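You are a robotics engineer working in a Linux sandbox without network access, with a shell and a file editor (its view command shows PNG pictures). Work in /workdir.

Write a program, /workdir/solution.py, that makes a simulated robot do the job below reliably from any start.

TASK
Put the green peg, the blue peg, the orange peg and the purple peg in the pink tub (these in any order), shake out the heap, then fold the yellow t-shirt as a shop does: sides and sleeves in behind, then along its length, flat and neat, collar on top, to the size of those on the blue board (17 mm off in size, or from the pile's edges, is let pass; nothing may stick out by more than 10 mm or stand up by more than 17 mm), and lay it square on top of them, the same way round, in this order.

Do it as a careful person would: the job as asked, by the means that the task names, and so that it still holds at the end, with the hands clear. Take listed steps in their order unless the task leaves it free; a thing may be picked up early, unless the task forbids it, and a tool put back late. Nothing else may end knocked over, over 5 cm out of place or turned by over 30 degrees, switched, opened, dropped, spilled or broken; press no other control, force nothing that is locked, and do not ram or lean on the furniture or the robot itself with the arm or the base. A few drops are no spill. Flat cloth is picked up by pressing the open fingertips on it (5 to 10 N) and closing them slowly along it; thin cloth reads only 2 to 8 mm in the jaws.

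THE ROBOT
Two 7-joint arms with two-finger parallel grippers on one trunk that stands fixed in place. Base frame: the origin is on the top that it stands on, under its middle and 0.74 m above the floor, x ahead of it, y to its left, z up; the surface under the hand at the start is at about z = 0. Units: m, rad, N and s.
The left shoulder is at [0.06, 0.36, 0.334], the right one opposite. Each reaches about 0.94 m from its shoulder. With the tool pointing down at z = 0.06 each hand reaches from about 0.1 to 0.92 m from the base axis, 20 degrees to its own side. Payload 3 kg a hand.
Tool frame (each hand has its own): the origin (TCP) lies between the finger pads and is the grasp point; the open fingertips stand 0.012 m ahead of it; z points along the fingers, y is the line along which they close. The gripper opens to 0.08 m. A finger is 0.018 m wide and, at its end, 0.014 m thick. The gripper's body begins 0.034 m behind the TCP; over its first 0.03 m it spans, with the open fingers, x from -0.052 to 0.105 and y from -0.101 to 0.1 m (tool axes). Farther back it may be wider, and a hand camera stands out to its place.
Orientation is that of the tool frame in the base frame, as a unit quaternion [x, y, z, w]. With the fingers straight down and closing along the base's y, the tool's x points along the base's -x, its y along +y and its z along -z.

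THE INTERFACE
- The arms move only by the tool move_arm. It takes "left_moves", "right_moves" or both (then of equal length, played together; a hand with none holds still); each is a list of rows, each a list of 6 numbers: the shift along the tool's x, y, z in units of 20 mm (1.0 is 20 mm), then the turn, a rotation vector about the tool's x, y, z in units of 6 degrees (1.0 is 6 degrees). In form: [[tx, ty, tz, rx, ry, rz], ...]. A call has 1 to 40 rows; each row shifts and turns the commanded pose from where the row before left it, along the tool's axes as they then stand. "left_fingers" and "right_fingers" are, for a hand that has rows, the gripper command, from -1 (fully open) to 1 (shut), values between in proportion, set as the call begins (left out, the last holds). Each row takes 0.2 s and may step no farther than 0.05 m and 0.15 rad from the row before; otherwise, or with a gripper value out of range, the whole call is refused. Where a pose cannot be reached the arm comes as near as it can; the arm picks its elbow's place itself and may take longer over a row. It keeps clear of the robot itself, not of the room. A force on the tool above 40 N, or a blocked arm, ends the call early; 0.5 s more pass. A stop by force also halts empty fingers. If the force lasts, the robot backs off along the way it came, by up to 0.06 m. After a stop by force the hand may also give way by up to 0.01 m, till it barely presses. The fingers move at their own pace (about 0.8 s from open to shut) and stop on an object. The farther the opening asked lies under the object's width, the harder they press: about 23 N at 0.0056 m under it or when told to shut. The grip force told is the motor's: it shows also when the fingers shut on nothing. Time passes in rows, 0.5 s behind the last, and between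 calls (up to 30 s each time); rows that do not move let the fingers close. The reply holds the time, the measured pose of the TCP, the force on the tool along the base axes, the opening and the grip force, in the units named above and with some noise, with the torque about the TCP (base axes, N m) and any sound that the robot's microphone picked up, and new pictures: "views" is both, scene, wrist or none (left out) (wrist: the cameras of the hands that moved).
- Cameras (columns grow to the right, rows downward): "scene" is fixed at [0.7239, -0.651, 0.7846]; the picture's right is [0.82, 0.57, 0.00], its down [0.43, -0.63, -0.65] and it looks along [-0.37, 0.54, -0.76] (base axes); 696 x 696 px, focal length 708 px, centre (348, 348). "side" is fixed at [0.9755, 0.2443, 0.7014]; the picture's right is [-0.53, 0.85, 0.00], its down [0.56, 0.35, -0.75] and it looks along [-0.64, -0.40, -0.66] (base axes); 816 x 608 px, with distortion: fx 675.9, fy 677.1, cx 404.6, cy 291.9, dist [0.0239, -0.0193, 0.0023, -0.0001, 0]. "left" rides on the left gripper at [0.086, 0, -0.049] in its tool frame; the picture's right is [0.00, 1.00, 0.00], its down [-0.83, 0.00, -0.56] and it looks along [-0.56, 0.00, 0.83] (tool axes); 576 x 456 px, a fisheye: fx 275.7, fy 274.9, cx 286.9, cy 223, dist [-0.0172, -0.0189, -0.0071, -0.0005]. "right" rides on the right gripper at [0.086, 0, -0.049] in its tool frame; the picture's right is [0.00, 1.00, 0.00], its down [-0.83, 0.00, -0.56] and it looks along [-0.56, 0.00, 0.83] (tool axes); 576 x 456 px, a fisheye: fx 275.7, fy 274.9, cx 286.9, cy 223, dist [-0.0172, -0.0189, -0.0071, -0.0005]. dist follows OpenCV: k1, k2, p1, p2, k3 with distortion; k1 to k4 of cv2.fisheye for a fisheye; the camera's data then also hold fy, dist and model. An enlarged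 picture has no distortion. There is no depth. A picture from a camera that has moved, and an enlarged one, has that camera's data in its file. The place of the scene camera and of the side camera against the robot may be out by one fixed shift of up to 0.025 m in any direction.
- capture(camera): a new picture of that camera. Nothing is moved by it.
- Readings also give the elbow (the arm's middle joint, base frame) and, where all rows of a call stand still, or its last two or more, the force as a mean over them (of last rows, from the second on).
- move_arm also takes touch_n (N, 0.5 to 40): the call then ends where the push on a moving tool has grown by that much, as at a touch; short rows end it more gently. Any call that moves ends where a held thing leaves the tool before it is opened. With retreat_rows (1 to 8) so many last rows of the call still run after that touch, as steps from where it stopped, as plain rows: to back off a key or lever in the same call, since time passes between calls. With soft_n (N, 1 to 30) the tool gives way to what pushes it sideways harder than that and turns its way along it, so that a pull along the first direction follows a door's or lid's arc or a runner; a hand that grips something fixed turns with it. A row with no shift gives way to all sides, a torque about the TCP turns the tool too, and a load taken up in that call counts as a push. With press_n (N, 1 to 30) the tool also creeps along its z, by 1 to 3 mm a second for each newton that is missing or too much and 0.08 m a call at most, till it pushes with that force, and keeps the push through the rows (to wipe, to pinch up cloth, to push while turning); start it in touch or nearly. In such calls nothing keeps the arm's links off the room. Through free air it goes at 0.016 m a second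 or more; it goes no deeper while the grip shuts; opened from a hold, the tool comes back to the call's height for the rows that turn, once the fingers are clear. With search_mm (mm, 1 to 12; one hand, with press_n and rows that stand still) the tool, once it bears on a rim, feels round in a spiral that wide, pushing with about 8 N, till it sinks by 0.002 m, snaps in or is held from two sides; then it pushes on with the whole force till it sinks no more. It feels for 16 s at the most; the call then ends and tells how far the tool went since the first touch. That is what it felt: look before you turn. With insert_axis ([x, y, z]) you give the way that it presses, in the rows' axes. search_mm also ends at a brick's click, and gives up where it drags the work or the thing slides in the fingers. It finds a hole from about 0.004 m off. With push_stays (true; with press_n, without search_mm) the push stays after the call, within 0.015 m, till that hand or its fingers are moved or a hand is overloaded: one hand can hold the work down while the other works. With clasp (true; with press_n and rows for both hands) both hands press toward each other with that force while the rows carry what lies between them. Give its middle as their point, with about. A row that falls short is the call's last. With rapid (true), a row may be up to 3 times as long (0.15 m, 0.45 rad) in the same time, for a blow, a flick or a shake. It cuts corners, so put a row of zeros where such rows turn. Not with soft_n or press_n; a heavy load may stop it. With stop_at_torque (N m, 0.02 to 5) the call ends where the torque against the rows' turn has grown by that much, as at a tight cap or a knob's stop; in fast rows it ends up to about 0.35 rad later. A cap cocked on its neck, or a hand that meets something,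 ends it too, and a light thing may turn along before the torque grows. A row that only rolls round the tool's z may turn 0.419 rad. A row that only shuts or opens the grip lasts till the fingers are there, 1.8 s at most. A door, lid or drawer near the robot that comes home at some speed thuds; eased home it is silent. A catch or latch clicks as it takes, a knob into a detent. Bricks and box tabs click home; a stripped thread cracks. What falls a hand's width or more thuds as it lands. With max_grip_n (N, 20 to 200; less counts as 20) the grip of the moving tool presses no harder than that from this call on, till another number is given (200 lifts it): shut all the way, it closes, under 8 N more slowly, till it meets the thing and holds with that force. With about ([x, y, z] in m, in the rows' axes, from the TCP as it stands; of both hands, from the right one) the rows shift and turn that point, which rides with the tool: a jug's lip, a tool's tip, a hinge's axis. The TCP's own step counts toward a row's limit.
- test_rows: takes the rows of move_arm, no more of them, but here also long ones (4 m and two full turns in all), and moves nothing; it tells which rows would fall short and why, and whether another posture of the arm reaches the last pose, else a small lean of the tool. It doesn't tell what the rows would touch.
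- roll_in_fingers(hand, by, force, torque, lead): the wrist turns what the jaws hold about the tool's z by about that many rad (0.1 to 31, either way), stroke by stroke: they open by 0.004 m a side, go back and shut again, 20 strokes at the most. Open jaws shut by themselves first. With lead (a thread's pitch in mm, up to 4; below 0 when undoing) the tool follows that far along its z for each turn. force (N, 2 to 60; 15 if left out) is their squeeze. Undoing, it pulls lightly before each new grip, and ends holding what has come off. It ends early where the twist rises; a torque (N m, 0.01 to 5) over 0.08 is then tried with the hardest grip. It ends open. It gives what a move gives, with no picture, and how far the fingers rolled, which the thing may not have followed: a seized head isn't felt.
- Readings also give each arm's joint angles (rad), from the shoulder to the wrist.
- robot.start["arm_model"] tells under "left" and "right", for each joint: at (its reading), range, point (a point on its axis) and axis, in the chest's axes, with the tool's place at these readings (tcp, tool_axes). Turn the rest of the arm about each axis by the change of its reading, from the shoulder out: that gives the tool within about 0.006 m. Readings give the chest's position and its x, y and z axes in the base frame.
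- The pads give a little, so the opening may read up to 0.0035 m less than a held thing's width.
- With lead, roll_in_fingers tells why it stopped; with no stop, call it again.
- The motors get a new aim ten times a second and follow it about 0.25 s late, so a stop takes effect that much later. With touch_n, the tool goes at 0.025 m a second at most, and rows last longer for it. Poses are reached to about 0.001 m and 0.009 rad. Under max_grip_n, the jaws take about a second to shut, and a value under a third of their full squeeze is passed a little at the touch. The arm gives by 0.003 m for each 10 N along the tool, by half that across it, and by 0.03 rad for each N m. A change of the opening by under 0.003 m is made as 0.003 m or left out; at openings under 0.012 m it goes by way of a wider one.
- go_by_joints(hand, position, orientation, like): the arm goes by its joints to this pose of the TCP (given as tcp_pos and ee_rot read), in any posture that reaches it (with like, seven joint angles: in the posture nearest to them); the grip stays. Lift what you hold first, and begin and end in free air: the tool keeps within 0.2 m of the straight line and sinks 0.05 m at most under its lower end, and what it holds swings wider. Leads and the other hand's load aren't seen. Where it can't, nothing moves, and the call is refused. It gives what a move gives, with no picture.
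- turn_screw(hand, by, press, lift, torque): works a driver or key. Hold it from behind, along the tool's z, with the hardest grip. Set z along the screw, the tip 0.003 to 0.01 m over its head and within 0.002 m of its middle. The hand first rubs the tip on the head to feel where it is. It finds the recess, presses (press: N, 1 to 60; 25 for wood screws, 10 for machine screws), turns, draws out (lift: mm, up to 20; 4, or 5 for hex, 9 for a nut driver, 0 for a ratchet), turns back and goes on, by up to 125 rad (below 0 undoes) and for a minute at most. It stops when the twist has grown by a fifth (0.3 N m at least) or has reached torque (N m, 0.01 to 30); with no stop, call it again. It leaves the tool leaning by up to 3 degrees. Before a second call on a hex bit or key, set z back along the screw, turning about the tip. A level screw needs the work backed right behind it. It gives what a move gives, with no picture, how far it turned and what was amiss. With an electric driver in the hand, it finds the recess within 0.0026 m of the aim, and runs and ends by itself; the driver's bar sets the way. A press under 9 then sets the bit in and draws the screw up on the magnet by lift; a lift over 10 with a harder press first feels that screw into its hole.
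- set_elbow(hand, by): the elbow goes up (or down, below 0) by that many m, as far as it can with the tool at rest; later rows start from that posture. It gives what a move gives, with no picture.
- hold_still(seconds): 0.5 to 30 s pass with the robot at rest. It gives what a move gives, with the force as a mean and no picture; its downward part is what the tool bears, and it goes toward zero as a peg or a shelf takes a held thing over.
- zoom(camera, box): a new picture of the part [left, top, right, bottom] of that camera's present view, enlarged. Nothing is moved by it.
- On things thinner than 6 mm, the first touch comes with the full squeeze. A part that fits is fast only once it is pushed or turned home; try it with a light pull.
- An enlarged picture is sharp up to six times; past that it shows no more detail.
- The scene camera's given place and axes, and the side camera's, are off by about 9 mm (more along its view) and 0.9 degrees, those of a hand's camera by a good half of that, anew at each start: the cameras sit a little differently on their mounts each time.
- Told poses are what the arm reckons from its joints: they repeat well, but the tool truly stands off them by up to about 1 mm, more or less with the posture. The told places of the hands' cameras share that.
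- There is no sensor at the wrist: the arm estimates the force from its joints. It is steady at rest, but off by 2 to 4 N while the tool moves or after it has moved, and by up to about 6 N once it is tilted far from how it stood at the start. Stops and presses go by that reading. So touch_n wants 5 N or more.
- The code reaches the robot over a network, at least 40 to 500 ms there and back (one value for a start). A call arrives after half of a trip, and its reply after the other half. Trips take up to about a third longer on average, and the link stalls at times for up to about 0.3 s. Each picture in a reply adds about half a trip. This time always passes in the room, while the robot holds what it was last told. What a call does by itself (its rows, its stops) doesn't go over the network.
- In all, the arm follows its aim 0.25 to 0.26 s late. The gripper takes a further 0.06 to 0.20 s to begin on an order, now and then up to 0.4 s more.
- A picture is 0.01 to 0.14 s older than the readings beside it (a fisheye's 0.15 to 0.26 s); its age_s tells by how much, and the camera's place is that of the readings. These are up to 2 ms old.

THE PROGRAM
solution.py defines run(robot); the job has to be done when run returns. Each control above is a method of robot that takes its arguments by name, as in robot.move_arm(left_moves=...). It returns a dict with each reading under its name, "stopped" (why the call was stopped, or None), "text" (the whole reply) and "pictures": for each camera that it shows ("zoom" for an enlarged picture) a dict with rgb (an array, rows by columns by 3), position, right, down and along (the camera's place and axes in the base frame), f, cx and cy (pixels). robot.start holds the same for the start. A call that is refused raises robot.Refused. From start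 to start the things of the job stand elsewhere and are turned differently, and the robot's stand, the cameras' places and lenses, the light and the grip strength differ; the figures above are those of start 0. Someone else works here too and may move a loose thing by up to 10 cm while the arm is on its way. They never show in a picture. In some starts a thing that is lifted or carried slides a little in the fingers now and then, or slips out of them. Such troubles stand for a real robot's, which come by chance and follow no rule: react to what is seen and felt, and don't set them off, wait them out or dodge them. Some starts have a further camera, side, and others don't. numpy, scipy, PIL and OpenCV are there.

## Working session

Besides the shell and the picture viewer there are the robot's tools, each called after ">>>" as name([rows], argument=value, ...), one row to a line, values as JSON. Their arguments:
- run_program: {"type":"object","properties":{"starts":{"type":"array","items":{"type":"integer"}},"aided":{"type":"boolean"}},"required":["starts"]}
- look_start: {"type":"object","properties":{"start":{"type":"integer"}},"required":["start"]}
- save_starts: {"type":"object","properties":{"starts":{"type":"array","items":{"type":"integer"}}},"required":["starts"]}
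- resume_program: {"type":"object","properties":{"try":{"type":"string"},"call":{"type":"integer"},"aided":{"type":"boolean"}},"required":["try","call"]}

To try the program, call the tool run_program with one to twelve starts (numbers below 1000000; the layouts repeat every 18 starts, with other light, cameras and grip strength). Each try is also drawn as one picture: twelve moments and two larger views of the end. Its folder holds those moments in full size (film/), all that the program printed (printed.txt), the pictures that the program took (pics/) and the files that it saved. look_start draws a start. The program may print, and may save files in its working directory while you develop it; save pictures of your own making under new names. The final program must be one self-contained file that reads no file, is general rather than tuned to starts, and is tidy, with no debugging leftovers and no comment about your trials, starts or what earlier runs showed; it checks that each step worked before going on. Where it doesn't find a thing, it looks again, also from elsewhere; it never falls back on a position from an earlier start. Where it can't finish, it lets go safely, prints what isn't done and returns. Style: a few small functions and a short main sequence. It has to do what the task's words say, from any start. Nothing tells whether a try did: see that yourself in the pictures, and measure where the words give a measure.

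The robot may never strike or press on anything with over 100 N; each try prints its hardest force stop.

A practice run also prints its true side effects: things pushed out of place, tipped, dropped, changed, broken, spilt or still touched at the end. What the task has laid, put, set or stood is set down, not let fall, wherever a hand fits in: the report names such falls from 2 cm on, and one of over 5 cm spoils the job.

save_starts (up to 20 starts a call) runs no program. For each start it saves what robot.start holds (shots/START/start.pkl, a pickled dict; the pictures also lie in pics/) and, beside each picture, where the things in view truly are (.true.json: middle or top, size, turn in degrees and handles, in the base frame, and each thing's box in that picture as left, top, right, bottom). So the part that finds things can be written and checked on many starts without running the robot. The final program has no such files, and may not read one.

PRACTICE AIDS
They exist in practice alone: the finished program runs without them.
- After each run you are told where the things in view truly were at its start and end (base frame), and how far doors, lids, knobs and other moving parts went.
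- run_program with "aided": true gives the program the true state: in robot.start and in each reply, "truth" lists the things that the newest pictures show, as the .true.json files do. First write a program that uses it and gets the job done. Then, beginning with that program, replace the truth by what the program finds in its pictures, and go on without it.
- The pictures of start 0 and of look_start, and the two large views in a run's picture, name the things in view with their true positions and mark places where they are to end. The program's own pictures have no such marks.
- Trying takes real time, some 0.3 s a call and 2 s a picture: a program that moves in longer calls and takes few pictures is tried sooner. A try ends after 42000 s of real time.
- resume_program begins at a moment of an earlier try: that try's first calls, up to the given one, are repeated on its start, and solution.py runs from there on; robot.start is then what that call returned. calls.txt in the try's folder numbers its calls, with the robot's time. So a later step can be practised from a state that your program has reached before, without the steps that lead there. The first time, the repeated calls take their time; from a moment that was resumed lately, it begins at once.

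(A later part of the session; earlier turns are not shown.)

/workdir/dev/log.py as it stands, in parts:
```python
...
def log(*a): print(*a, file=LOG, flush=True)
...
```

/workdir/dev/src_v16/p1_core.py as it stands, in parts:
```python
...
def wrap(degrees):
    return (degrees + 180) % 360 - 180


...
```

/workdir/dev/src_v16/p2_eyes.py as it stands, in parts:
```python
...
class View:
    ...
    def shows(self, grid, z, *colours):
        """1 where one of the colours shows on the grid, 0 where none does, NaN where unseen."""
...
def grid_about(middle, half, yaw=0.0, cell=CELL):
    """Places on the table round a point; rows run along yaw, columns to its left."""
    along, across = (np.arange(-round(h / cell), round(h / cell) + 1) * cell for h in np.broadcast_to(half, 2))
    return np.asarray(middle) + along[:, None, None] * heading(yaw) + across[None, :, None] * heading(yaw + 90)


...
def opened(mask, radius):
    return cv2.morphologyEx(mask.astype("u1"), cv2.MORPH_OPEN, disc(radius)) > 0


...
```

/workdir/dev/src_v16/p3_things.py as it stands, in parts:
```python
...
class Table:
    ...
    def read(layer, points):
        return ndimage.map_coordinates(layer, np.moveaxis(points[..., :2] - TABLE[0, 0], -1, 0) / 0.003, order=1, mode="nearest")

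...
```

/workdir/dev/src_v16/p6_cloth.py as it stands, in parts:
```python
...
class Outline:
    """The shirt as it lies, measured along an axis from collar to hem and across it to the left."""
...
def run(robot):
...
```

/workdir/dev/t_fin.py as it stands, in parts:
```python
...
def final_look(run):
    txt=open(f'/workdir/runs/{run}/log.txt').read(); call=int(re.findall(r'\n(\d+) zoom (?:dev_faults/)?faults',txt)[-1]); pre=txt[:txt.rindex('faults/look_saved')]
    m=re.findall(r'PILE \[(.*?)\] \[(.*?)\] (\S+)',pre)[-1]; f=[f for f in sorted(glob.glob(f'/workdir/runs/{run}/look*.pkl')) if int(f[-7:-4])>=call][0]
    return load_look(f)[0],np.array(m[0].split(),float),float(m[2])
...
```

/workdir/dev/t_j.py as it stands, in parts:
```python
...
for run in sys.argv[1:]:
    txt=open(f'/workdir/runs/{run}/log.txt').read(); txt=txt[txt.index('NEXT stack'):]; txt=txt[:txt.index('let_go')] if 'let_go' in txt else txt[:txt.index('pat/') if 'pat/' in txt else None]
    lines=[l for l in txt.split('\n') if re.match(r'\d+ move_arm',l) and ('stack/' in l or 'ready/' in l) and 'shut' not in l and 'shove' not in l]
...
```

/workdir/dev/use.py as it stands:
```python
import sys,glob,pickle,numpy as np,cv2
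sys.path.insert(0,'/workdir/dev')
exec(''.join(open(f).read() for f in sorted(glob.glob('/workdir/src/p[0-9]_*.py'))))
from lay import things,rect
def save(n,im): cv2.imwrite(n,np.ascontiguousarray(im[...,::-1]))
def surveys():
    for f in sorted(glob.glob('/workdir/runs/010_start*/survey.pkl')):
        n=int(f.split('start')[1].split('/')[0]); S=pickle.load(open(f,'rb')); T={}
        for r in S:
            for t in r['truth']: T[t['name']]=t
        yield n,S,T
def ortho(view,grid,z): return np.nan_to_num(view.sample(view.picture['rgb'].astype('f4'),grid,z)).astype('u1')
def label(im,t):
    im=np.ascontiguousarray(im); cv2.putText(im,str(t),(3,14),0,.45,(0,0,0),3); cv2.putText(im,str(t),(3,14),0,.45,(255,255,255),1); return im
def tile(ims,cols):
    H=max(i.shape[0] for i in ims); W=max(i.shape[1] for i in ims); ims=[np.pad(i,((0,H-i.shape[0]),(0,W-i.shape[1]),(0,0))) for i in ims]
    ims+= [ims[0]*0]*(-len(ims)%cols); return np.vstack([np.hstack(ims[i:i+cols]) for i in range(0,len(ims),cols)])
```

```bash
cd /workdir/dev; cat t_fin.py; cat sheet.py; cat looks.py; cat t_strip.py
```

```text
from looks import *
import re
# t_fin.py cols run...  ortho of the faults look in the frame of the pile as last measured before the stack
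def final_look(run):
    txt=open(f'/workdir/runs/{run}/log.txt').read(); call=int(re.findall(r'\n(\d+) zoom (?:dev_faults/)?faults',txt)[-1]); pre=txt[:txt.rindex('faults/look_saved')]
    m=re.findall(r'PILE \[(.*?)\] \[(.*?)\] (\S+)',pre)[-1]; f=[f for f in sorted(glob.glob(f'/workdir/runs/{run}/look*.pkl')) if int(f[-7:-4])>=call][0]
    return load_look(f)[0],np.array(m[0].split(),float),float(m[2])
if __name__=='__main__':
    ims=[]
    for run in sys.argv[2:]:
        v,c,y=final_look(run); g=grid_about(c,0.16,y,0.16/220); im=np.ascontiguousarray(ortho(v,g,0.066)[::-1,::-1]); s=220/0.16
        cv2.rectangle(im,(int(220-.0945*s),int(220-.1145*s)),(int(220+.0945*s),int(220+.1145*s)),(255,0,0),1)
        o=Outline(v,c,y,0.066); a,b=o.along-o.axes[0]@c,o.across-o.axes[1]@c
        print(run,'u %.3f %.3f'%(a.min(),a.max()),'v',[(np.array([b[abs(a-u)<0.004].min(),b[abs(a-u)<0.004].max()])*1000).round().astype(int).tolist() for u in (-0.08,-0.05,0,0.05,0.09)])
        ims.append(label(im,run[-3:]))
    save('v/a.jpg',tile(ims,int(sys.argv[1])))
import sys,cv2,numpy as np,glob,os
# usage: sheet.py out cols height files...
out,cols,H=sys.argv[1],int(sys.argv[2]),int(sys.argv[3]); ims=[]
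for f in sys.argv[4:]:
    im=cv2.imread(f)
    if im is None: print('missing',f); continue
    im=cv2.resize(im,(int(im.shape[1]*H/im.shape[0]),H),interpolation=cv2.INTER_AREA)
    p=f.split('/'); lab=(p[-3].split('_')[0]+' ' if len(p)>2 and p[-2] in('pics','film') else (p[-2]+' ' if len(p)>1 else ''))+p[-1][:-4]
    cv2.putText(im,lab,(3,14),0,.45,(0,0,0),3); cv2.putText(im,lab,(3,14),0,.45,(255,255,255),1); ims.append(im)
rows=[np.hstack(ims[i:i+cols]) for i in range(0,len(ims),cols)]
W=max(r.shape[1] for r in rows)
cv2.imwrite(out,np.vstack([np.pad(r,((0,0),(0,W-r.shape[1]),(0,0))) for r in rows]),[1,90])
from use import *
def load_look(f):
    pic,hand,q,err,tc,middle,truth=pickle.load(open(f,'rb')); e=Eyes(); e.error=err; e.table_colour=tc
    return View(e,hand,pic,Rotation.from_quat(q)),middle,truth
def looks(run): return [load_look(f) for f in sorted(glob.glob(f'/workdir/runs/{run}/look*.pkl'))]
from looks import *
import re
# t_strip.py cols run...  the strip before the stack, and its edges by distance from the collar
def strip_look(run,name='stack'):
    txt=open(f'/workdir/runs/{run}/log.txt').read(); pre=txt[:txt.rindex('NEXT '+name)]; call=int(re.findall(r'\n(\d+) zoom',pre)[-1])
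    m=re.search(r'yaw (\S+) len (\S+) middle \[(.*?)\]',txt[len(pre):]); f=[f for f in sorted(glob.glob(f'/workdir/runs/{run}/look*.pkl')) if int(f[-7:-4])>=call][0]
    return load_look(f)[0],np.array(m[3].split(),float),float(m[1])
if __name__=='__main__':
    ims=[]
    for run in sys.argv[2:]:
        v,c,y=strip_look(run); o=Outline(v,c,y); o.square_up(0.03,0.38); y=o.yaw; a,b=o.along-o.along.min(),o.across-np.median(o.sides(0.03,0.38).mean(1))
        g=grid_about(c,[0.25,0.14],y,0.0009); im=np.ascontiguousarray(ortho(v,g,0.005)[::-1,::-1])
        print(run[-3:],'len %.3f'%a.max(),' '.join('%4d/%3d=%3d'%(*(e:=np.array([b[abs(a-u)<0.004].min(),b[abs(a-u)<0.004].max()])*1000),e[1]-e[0]) for u in (0.04,0.07,0.11,0.16,0.225,0.3,0.36,0.42)))
        ims.append(label(im,run[-3:]))
    save('v/a.jpg',tile(ims,int(sys.argv[1])))
```

```bash
cd /workdir/dev; export OMP_NUM_THREADS=1; python3 t_fin.py 5 036_start396 036_start428 036_start402 036_start400 036_start401 036_start403 036_start405 036_start408 036_start415 036_start419; ls ../runs/036_start396/pics | tr '\n' ' ' | tail -c 900
```

```text
036_start396 u -0.094 0.116 v [[-62, 106], [-72, 110], [-74, 102], [-80, 94], [-84, 80]]
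036_start428 u -0.090 0.130 v [[-52, 74], [-90, 108], [-88, 104], [-86, 102], [-82, 94]]
036_start402 u -0.114 0.122 v [[-104, 104], [-104, 102], [-100, 100], [-92, 90], [-88, 80]]
036_start400 u -0.120 0.106 v [[-98, 96], [-98, 98], [-88, 94], [-82, 92], [-72, 80]]
036_start401 u -0.120 0.110 v [[-88, 100], [-92, 102], [-94, 102], [-92, 96], [-90, 90]]
036_start403 u -0.118 0.120 v [[-104, 80], [-102, 84], [-96, 82], [-92, 82], [-86, 76]]
036_start405 u -0.120 0.108 v [[-92, 88], [-90, 86], [-88, 90], [-90, 86], [-90, 84]]
036_start408 u -0.106 0.124 v [[-100, 78], [-104, 82], [-96, 86], [-84, 84], [-80, 82]]
036_start415 u -0.114 0.122 v [[-94, 82], [-92, 92], [-88, 92], [-82, 86], [-78, 84]]
036_start419 u -0.118 0.110 v [[-90, 102], [-90, 106], [-86, 104], [-84, 92], [-80, 84]]
png 085_zoom.json 085_zoom.png 096_left.json 096_left.png 096_right.json 096_right.png 098_zoom.json 098_zoom.png 106_left.json 106_left.png 106_right.json 106_right.png 108_zoom.json 108_zoom.png 116_left.json 116_left.png 116_right.json 116_right.png 117_zoom.json 117_zoom.png 118_left.json 118_left.png 118_right.json 118_right.png 120_zoom.json 120_zoom.png 124_left.json 124_left.png 124_scene.json 124_scene.png 125_left.json 125_left.png 125_right.json 125_right.png 125_scene.json 125_scene.png 127_right.json 127_right.png 127_scene.json 127_scene.png 130_left.json 130_left.png 130_right.json 130_right.png 130_scene.json 130_scene.png 131_left.json 131_left.png 131_right.json 131_right.png 131_scene.json 131_scene.png 132_left.json 132_left.png 132_right.json 132_right.png 132_scene.json 132_scene.png 146_left.json 146_left.png 146_right.json 146_right.png 148_zoom.json 148_zoom.png 
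```

View /workdir/dev/v/a.jpg

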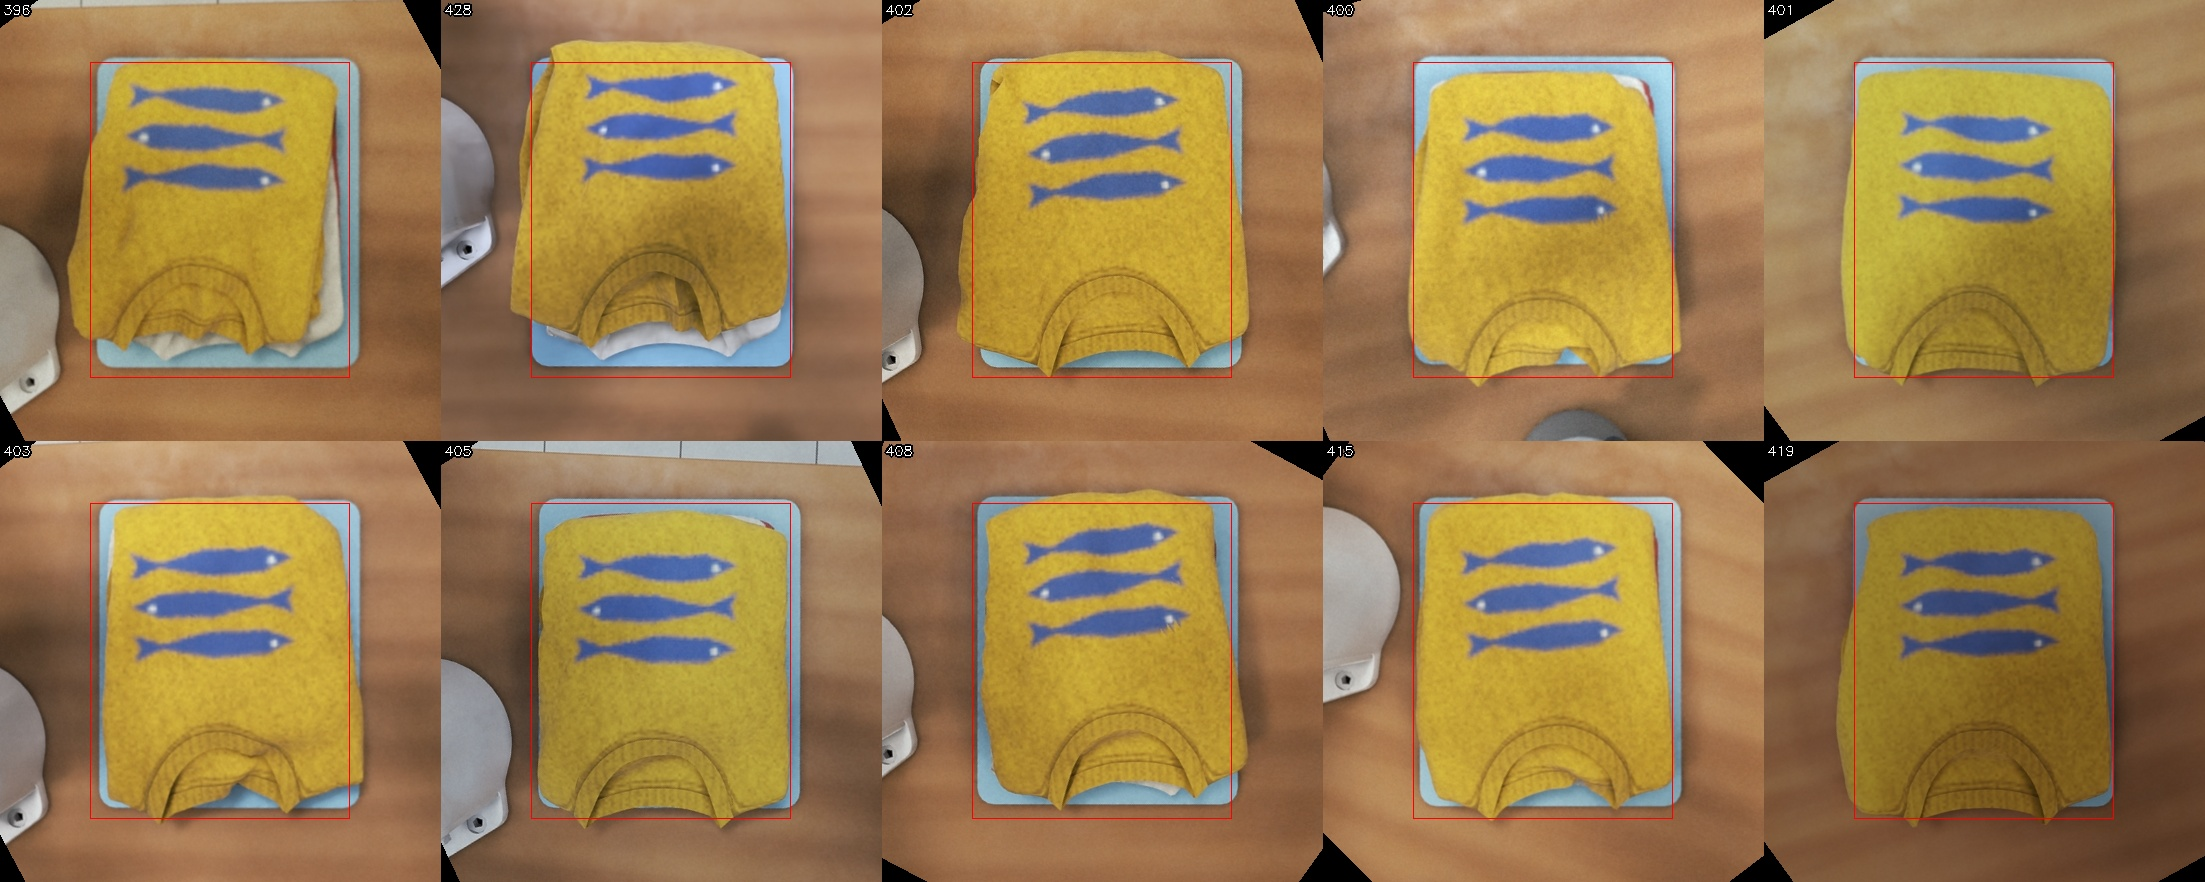

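```bash
cd /workdir/dev; P=../runs/036_start396/pics; ls ../runs/036_start428/pics | grep png | tail -32 | tr '\n' ' '; python3 sheet.py v/b.jpg 3 500 $P/130_scene.png $P/131_scene.png $P/132_scene.png $P/130_right.png $P/131_right.png $P/132_right.png $P/130_left.png $P/131_left.png $P/132_left.png
```

```text
128_zoom.png 133_left.png 133_scene.png 134_left.png 134_right.png 134_scene.png 136_right.png 136_scene.png 139_left.png 139_right.png 139_scene.png 140_left.png 140_right.png 140_scene.png 141_left.png 141_right.png 141_scene.png 153_left.png 153_right.png 155_left.png 155_right.png 157_left.png 157_right.png 159_left.png 159_right.png 161_left.png 161_right.png 164_left.png 164_right.png 168_left.png 168_right.png 169_zoom.png 
```

View /workdir/dev/v/b.jpg

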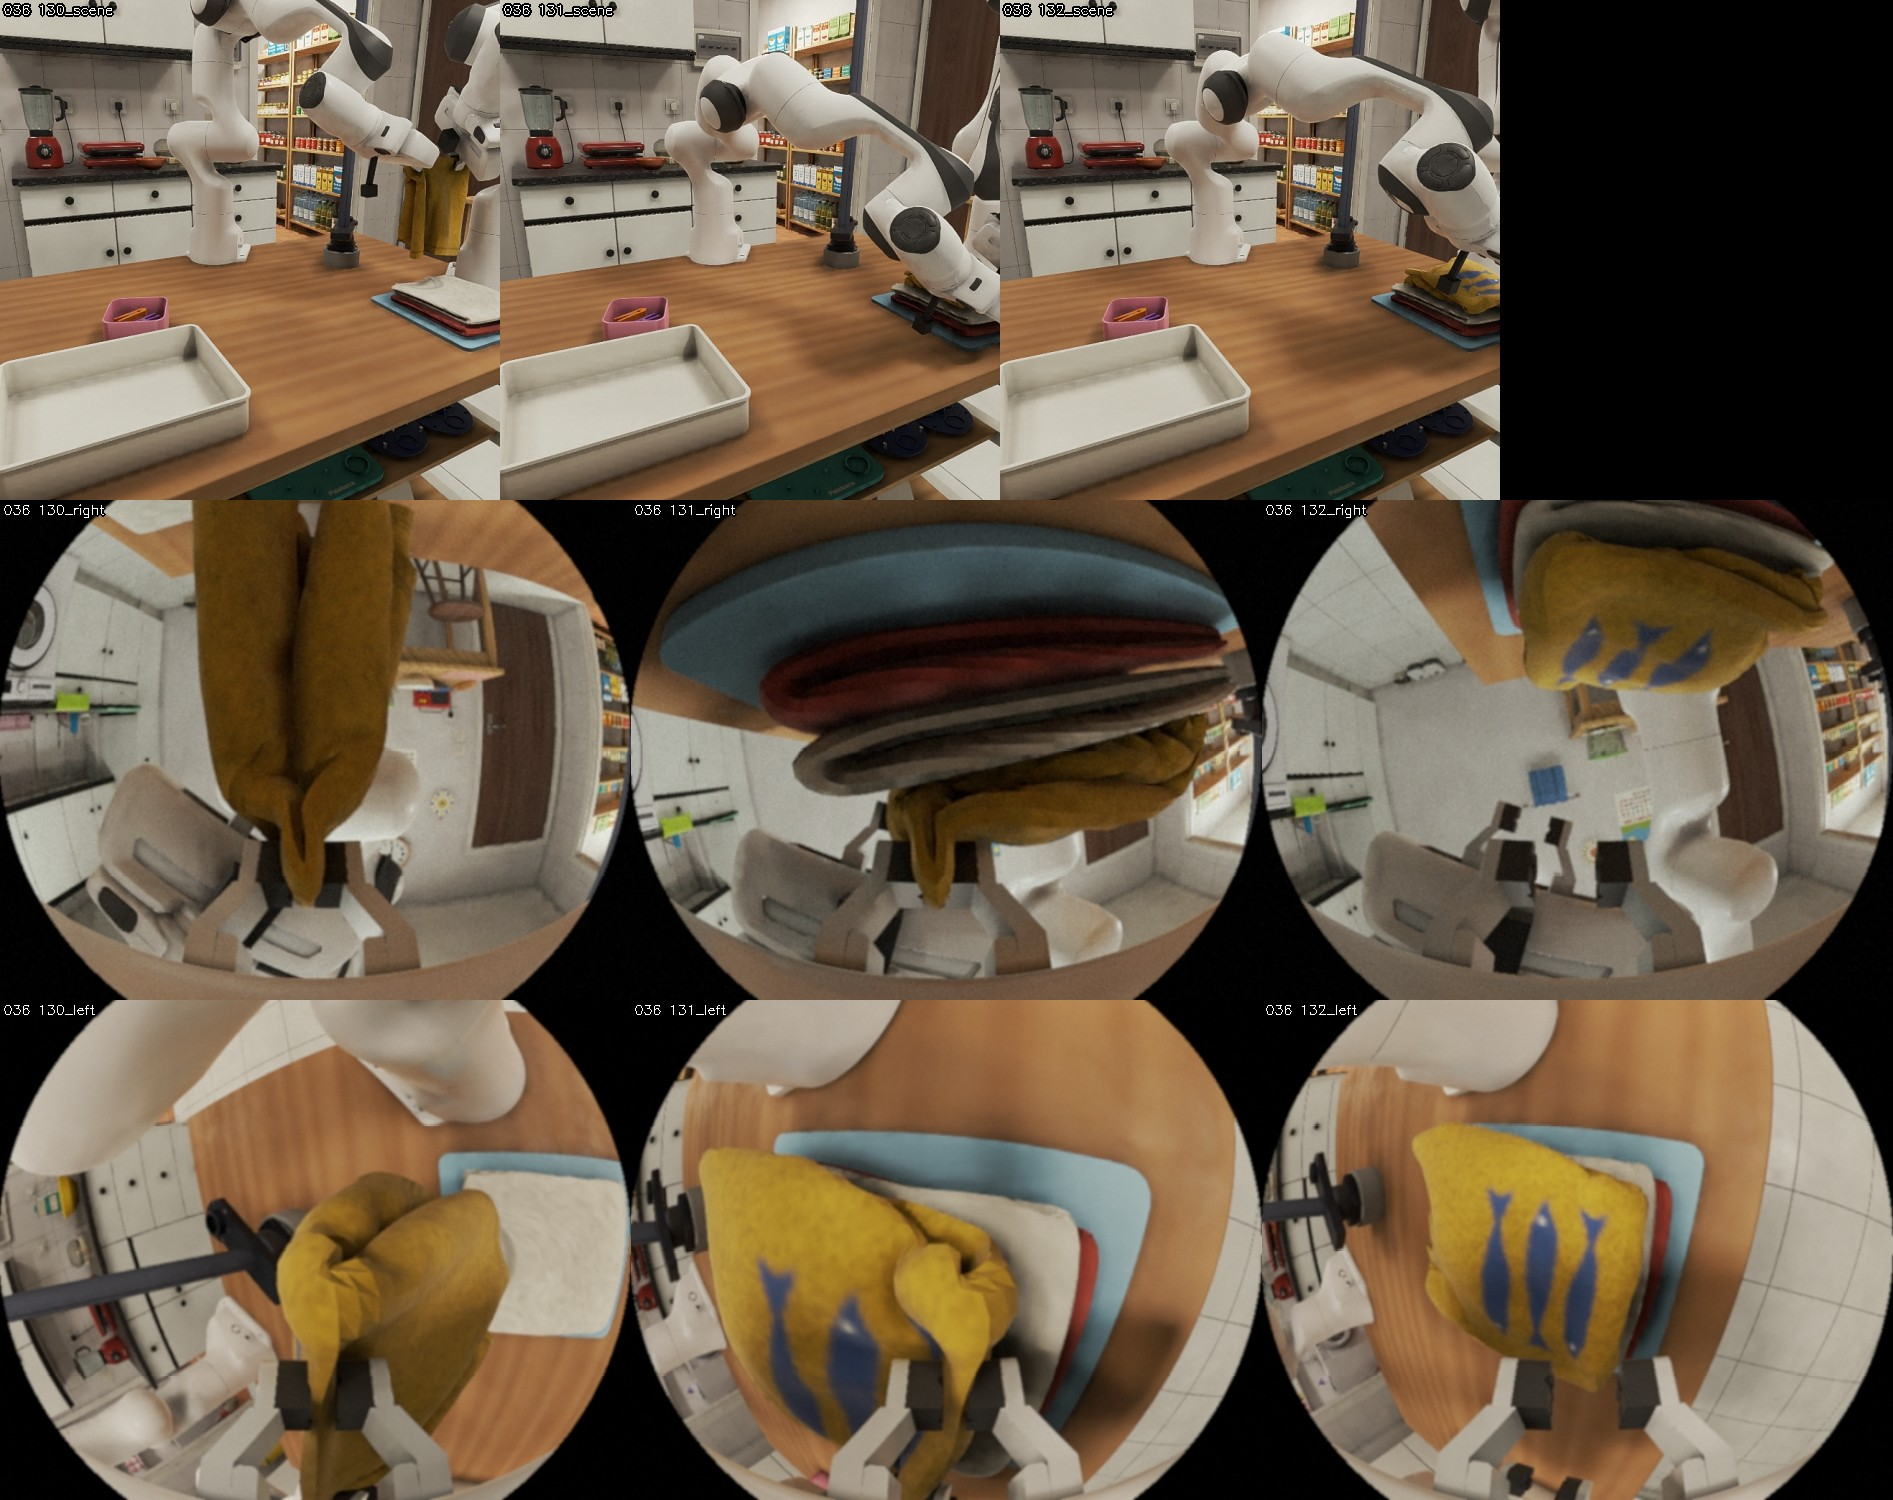

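```bash
cd /workdir/dev; cat > t_lay3.py <<'E'
import sys,glob,os,subprocess
# t_lay3.py cam cols height run... : the last three stack pictures of a camera
cam=sys.argv[1]; fs=[]
for r in sys.argv[4:]:
    sc=sorted(glob.glob(f'/workdir/runs/{r}/pics/*_scene.png'))[-3:]
    for c in cam.split(','): fs+=[f.replace('scene',c) for f in sc]
import cv2,numpy as np
H=int(sys.argv[3]); ims=[]
for f in fs:
    im=cv2.imread(f)
    if im is None: im=np.zeros((456,576,3),'u1')
    im=cv2.resize(im,(int(H*576/456),H),interpolation=cv2.INTER_AREA); lab=f.split('/')[-3][-3:]+' '+f.split('/')[-1][:-4]
    cv2.putText(im,lab,(3,14),0,.45,(0,0,0),3); cv2.putText(im,lab,(3,14),0,.45,(255,255,255),1); ims.append(im)
c=int(sys.argv[2]); cv2.imwrite('v/b.jpg',np.vstack([np.hstack(ims[i:i+c]) for i in range(0,len(ims),c)]),[1,90])
E
python3 t_lay3.py right,left 6 290 036_start428 036_start402 036_start415 036_start408 036_start405
```

```text
(no output)
```

View /workdir/dev/v/b.jpg

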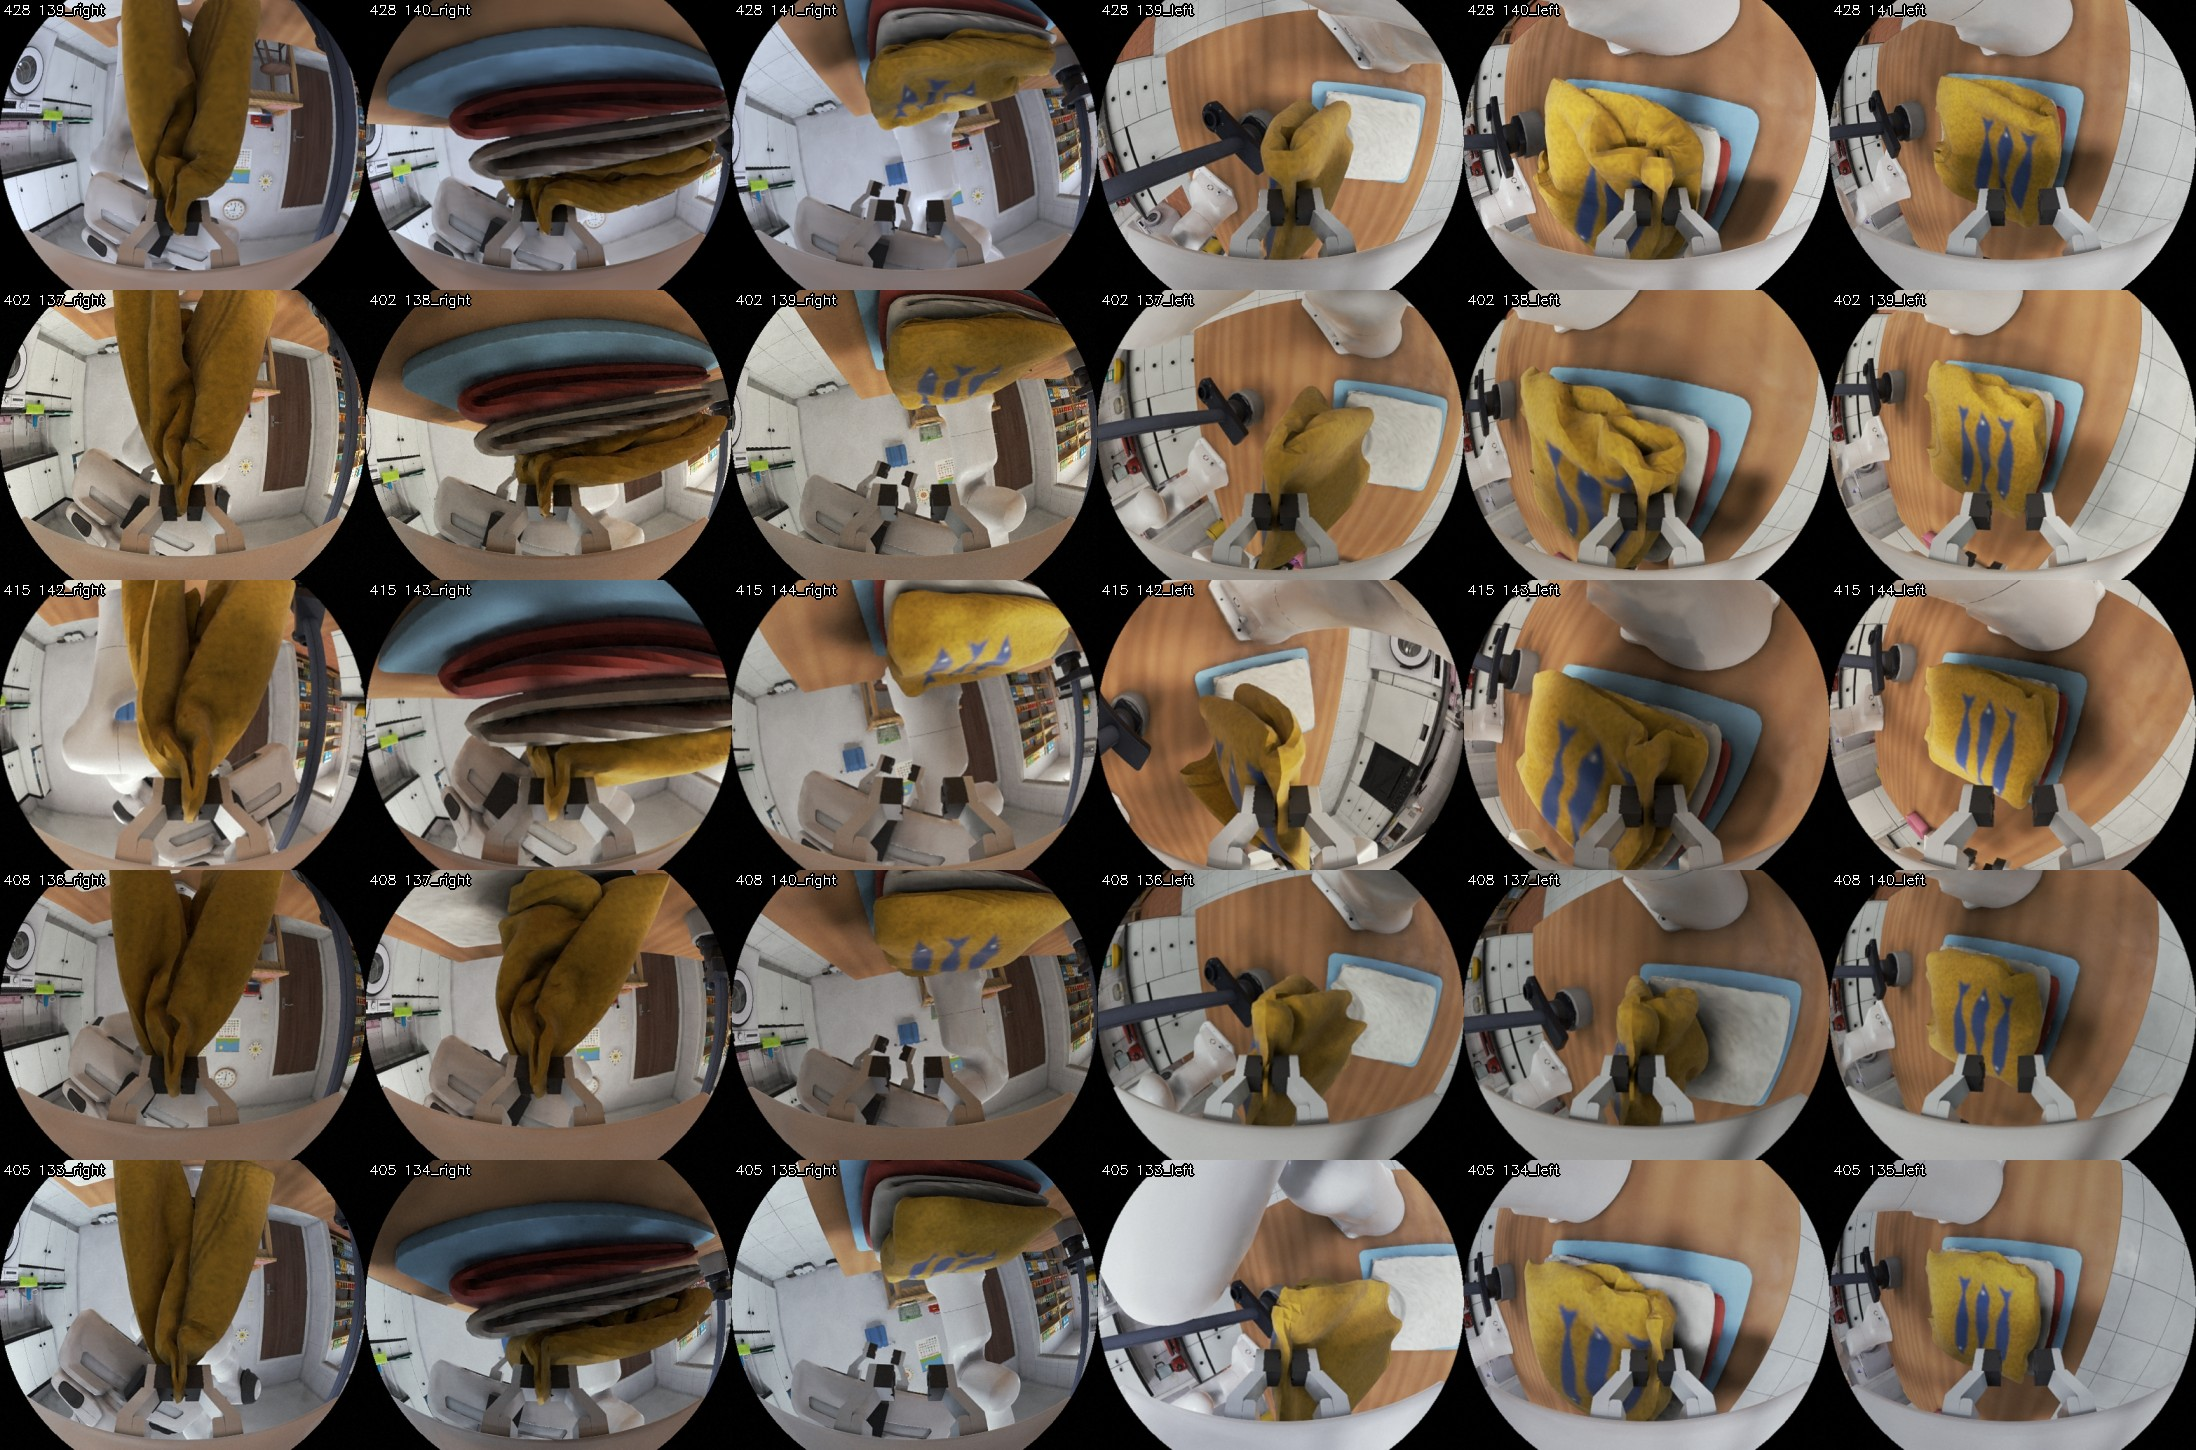

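```bash
cd /workdir/dev; export OMP_NUM_THREADS=1; cat > t_stat.py <<'E'
from t_fin import *
from t_strip import strip_look
import ast
rows=[]
for d in sorted(glob.glob('/workdir/runs/03[3-9]_start*')+glob.glob('/workdir/runs/04*_start*')):
    run=os.path.basename(d)
    try: v,c,y=final_look(run)
    except Exception as e: continue
    txt=open(d+'/log.txt').read(); st=txt[txt.rindex('NEXT stack'):]
    try: o=Outline(v,c,y,0.066)
    except Exception: continue
    a,b=o.along-o.axes[0]@c,o.across-o.axes[1]@c
    def e(u):
        m=abs(a-u)<0.004
        return (np.array([b[m].min(),b[m].max()])*1000) if m.any() else np.array([0,0])
    g=grid_about(c,0.16,y); blue=opened(v.shows(g,0.066,'blue')==1,1); P=(g[blue]-c)@o.axes.T
    L=ast.literal_eval(re.search(r'\n\s+left (\[\[.*)',st)[1]); R=ast.literal_eval(re.search(r'\n\s+right (\[\[.*)',st)[1])
    slen=float(re.search(r'len (\S+)',st)[1])
    rows.append((int(run.split('start')[1])%18,run[:3],run[-3:],'u %4d %4d fish %4d %4d|sh %4d %4d mid %4d %4d fold %4d %4d| len %.3f'%(a.min()*1000,a.max()*1000,P[:,0].mean()*1000,P[:,1].mean()*1000,*e(-0.065),*e(0),*e(0.085),slen),'Ly',[round(wrap(p[3]-y+90)) for p in L[9:15]],'Lp',[p[4] for p in L[9:15]],'Lr',[p[5] for p in L[9:13]],'Rp',[p[4] for p in R[9:13]]))
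for r in sorted(rows): print('L%-2d'%r[0],*[str(x).replace(', ',',') for x in r[1:]])
E
python3 t_stat.py
```

```text
Traceback (most recent call last):
  File "/workdir/dev/t_stat.py", line 6, in <module>
    run=os.path.basename(d)
        ^^
NameError: name 'os' is not defined. Did you forget to import 'os'?
```

```bash
cd /workdir/dev; export OMP_NUM_THREADS=1; sed -i 's/^import ast/import ast,os/' t_stat.py; python3 t_stat.py
```

```text
L0  033 324 u -103  124 fish    5   -9|sh -100   92 mid -100   90 fold  -88   82| len 0.453 Ly [-19,-20,-5,-3,-2,3] Lp [12,12,11,17,20,19] Lr [-33,-33,-37,-28] Rp [-60,-60,-60,-53]
L0  036 396 u  -94  116 fish    1  -27|sh  -72  107 mid  -74  101 fold  -82   82| len 0.453 Ly [-17,-17,-5,-4,-4,0] Lp [10,9,10,16,15,15] Lr [-37,-38,-36,-29] Rp [-60,-60,-60,-54]
L1  033 325 u  -97  126 fish  -13  -12|sh -102   94 mid -102   94 fold  -88   84| len 0.456 Ly [-3,-3,-4,-13,5,2] Lp [10,10,10,31,38,30] Lr [28,28,32,40] Rp [-60,-60,-61,-73]
L1  036 415 u -113  122 fish   25  -29|sh  -94   85 mid  -87   91 fold  -77   84| len 0.449 Ly [-4,-4,-5,-24,4,0] Lp [10,10,10,32,37,28] Lr [27,27,30,37] Rp [-60,-60,-60,-69]
L2  035 344 u -109  112 fish   29  -16|sh -100  100 mid  -91  100 fold  -84   84| len 0.452 Ly [-13,-15,-7,-3,-2,2] Lp [15,15,11,16,16,16] Lr [-24,-25,-41,-29] Rp [-60,-60,-60,-52]
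L3  033 327 u -111  112 fish   36  -15|sh -100  106 mid  -98  102 fold  -88   88| len 0.447 Ly [-4,-12,-16,-6,-4,-2] Lp [10,15,17,21,22,24] Lr [-29,-25,-29,-33] Rp [-74,-74,-74,-68]
L3  034 345 u -106  122 fish   16   -7|sh  -96  104 mid  -90   98 fold  -80   81| len 0.451 Ly [-4,-11,-15,-6,-2,3] Lp [10,14,16,20,18,18] Lr [-28,-25,-30,-32] Rp [-60,-60,-61,-57]
L3  035 381 u -109  116 fish   31  -15|sh  -94   92 mid  -86   90 fold  -72   84| len 0.445 Ly [-4,-12,-18,-6,-4,-2] Lp [10,14,15,20,16,16] Lr [-28,-27,-34,-32] Rp [-60,-60,-60,-61]
L4  033 328 u -104  132 fish    4   -6|sh  -98  105 mid -102  105 fold  -86   84| len 0.456 Ly [-5,-6,-6,-2,-2,0] Lp [9,7,7,24,26,25] Lr [14,16,34,17] Rp [-60,-60,-61,-60]
L4  034 346 u -119  108 fish   58    0|sh  -98   95 mid  -92   96 fold  -87   88| len 0.450 Ly [-4,-8,-12,-5,-3,1] Lp [10,13,16,20,21,20] Lr [-30,-28,-29,-29] Rp [-60,-60,-60,-53]
L4  034 364 u -118  112 fish   42    0|sh  -98   96 mid  -96   92 fold  -88   81| len 0.454 Ly [-4,-8,-10,-6,-2,4] Lp [10,12,15,18,16,17] Lr [-30,-29,-30,-28] Rp [-60,-60,-60,-55]
L4  036 400 u -119  106 fish   62   -9|sh  -98   98 mid  -88   94 fold  -76   81| len 0.450 Ly [-5,-9,-11,-7,-4,-1] Lp [10,12,15,19,17,15] Lr [-31,-30,-28,-28] Rp [-60,-60,-61,-57]
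L5  036 401 u -119  110 fish   52   -7|sh  -90  101 mid  -94  102 fold  -89   90| len 0.450 Ly [-4,-4,-4,-4,-4,-2] Lp [10,10,10,17,19,17] Lr [-30,-30,-30,-29] Rp [-60,-60,-60,-53]
L5  036 419 u -118  110 fish   56   -7|sh  -89  104 mid  -85  104 fold  -79   82| len 0.446 Ly [-5,-5,-5,-5,-4,-2] Lp [10,10,10,16,16,15] Lr [-30,-30,-31,-30] Rp [-60,-60,-60,-54]
L6  033 330 u -122  118 fish   43  -10|sh -106   98 mid -106   99 fold  -94   84| len 0.454 Ly [-12,-14,-5,-3,-3,1] Lp [14,15,11,17,21,22] Lr [-26,-24,-39,-25] Rp [-60,-60,-60,-53]
L6  034 348 u -112  114 fish   31  -18|sh -102  104 mid  -96   96 fold  -84   81| len 0.451 Ly [-8,-8,-6,-4,-2,2] Lp [13,13,12,17,19,19] Lr [-28,-28,-35,-28] Rp [-60,-60,-60,-53]
L6  036 402 u -113  122 fish   23  -16|sh -105  104 mid  -99  100 fold  -88   82| len 0.456 Ly [-7,-8,-5,-4,-3,2] Lp [12,12,11,16,16,17] Lr [-31,-31,-36,-28] Rp [-60,-60,-60,-54]
L7  033 331 u -114  114 fish   43  -20|sh -100   90 mid -102   90 fold  -88   83| len 0.450 Ly [-6,-6,-4,-4,-3,3] Lp [11,12,11,17,19,19] Lr [-31,-31,-32,-28] Rp [-60,-60,-60,-53]
L7  036 403 u -118  120 fish   34  -18|sh -102   82 mid  -96   82 fold  -86   76| len 0.449 Ly [-6,-6,-5,-4,-4,0] Lp [11,11,10,16,16,16] Lr [-33,-33,-32,-28] Rp [-60,-60,-60,-54]
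L8  033 332 u -118  114 fish   43   -4|sh -112   84 mid -105  102 fold  -89   86| len 0.453 Ly [-4,-2,-3,-1,-4,-2] Lp [10,12,13,30,27,23] Lr [23,28,36,16] Rp [-60,-60,-62,-66]
L8  034 350 u -108  120 fish   21  -10|sh  -98   98 mid  -87   94 fold  -75   84| len 0.453 Ly [-4,-10,-13,-5,-3,-1] Lp [10,14,15,18,18,16] Lr [-27,-27,-32,-33] Rp [-60,-60,-60,-55]
L8  035 386 u -116  112 fish   14    0|sh -100   83 mid  -93   86 fold  -81   82| len 0.452 Ly [-4,-10,-13,-6,-3,3] Lp [10,12,15,19,16,17] Lr [-30,-30,-32,-28] Rp [-60,-60,-60,-58]
L9  033 333 u -112  115 fish   21  -28|sh  -98  102 mid  -92  104 fold  -80   90| len 0.455 Ly [-24,-24,-7,-3,-3,2] Lp [9,8,10,17,18,18] Lr [-39,-40,-40,-28] Rp [-60,-60,-60,-53]
L9  034 351 u -116  109 fish   42  -17|sh -101   98 mid  -94   93 fold  -84   75| len 0.448 Ly [-23,-24,-7,-4,-3,2] Lp [10,9,11,18,19,19] Lr [-38,-39,-40,-27] Rp [-60,-60,-60,-53]
L9  036 405 u -120  107 fish   37  -12|sh  -91   86 mid  -88   90 fold  -90   84| len 0.453 Ly [-25,-26,-7,-4,-4,-1] Lp [7,7,9,18,17,16] Lr [-43,-43,-42,-28] Rp [-60,-60,-60,-52]
L10 035 352 u -118  114 fish   49  -28|sh  -95  100 mid  -87   93 fold  -80   83| len 0.456 Ly [-4,-6,-6,-4,-3,-1] Lp [10,11,12,17,16,15] Lr [-34,-34,-37,-31] Rp [-60,-60,-60,-54]
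L11 033 335 u -113  130 fish   -1   -9|sh -106   77 mid -106   92 fold  -88   92| len 0.450 Ly [-4,-4,-4,-5,-4,14] Lp [10,10,10,25,35,41] Lr [32,33,38,29] Rp [-74,-74,-74,-71]
L11 034 353 u -110  134 fish   -9   -4|sh -102   70 mid -102   86 fold  -86   86| len 0.425 Ly [-4,-4,-4,-4,-5,18] Lp [10,10,10,18,26,39] Lr [31,31,34,20] Rp [-60,-60,-61,-58]
L11 034 371 u -114  122 fish   19  -16|sh -102   93 mid  -92  101 fold  -80   92| len 0.450 Ly [-3,-3,-3,-5,-2,20] Lp [10,10,10,24,31,43] Lr [30,30,31,19] Rp [-74,-74,-74,-72]
L11 035 389 u -117  116 fish   31  -14|sh -108   80 mid -100   88 fold  -82   88| len 0.450 Ly [-4,-4,-4,-6,-4,18] Lp [10,10,10,25,31,46] Lr [30,30,30,17] Rp [-74,-74,-74,-71]
L12 033 336 u -104  128 fish    4    0|sh -112   80 mid -108   82 fold  -92   82| len 0.447 Ly [-4,-10,-14,-6,-2,2] Lp [12,14,17,21,20,20] Lr [-26,-28,-29,-28] Rp [-60,-60,-60,-53]
L12 036 408 u -105  124 fish   21   -6|sh -104   80 mid  -96   86 fold  -80   81| len 0.447 Ly [-5,-10,-11,-5,-3,3] Lp [10,12,14,16,15,16] Lr [-30,-31,-34,-29] Rp [-60,-60,-60,-56]
L13 035 355 u -122  111 fish   38   -9|sh  -96   86 mid  -88   90 fold  -80   88| len 0.450 Ly [-4,-4,-4,-18,4,5] Lp [10,10,10,28,34,27] Lr [30,30,31,40] Rp [-60,-60,-61,-71]
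L14 033 338 u -115  114 fish   25    0|sh -102   90 mid  -98   94 fold  -84   83| len 0.451 Ly [-6,-6,-6,-5,1,0] Lp [6,7,12,33,33,25] Lr [20,19,26,13] Rp [-74,-74,-74,-76]
L14 036 428 u  -89  130 fish   -1  -11|sh  -86  108 mid  -88  104 fold  -84   96| len 0.457 Ly [-6,-12,-26,-12,-4,0] Lp [10,17,22,28,20,17] Lr [-21,-13,-21,-38] Rp [-61,-62,-76,-68]
L15 035 357 u -122  111 fish   45  -23|sh  -94   88 mid  -88   90 fold  -78   84| len 0.449 Ly [-3,-6,-12,-8,-4,0] Lp [10,13,21,31,25,21] Lr [-25,-16,-10,-26] Rp [-60,-61,-71,-75]
L16 035 358 u -114  132 fish   16  -21|sh -100   83 mid  -92   86 fold  -76   82| len 0.448 Ly [-4,-7,-15,-10,-4,-4] Lp [10,14,21,29,22,18] Lr [-21,-16,-12,-31] Rp [-60,-61,-68,-69]
L17 033 341 u -116  112 fish   57   -7|sh  -96   96 mid  -90   90 fold  -86   88| len 0.457 Ly [-26,-26,-8,-4,-3,2] Lp [9,8,10,17,20,19] Lr [-40,-41,-41,-29] Rp [-60,-60,-60,-53]
L17 035 359 u -118  106 fish   51  -18|sh  -82   96 mid  -84   92 fold  -82   82| len 0.450 Ly [-26,-26,-8,-4,-3,1] Lp [8,7,10,17,16,16] Lr [-42,-42,-42,-30] Rp [-60,-60,-60,-53]
```

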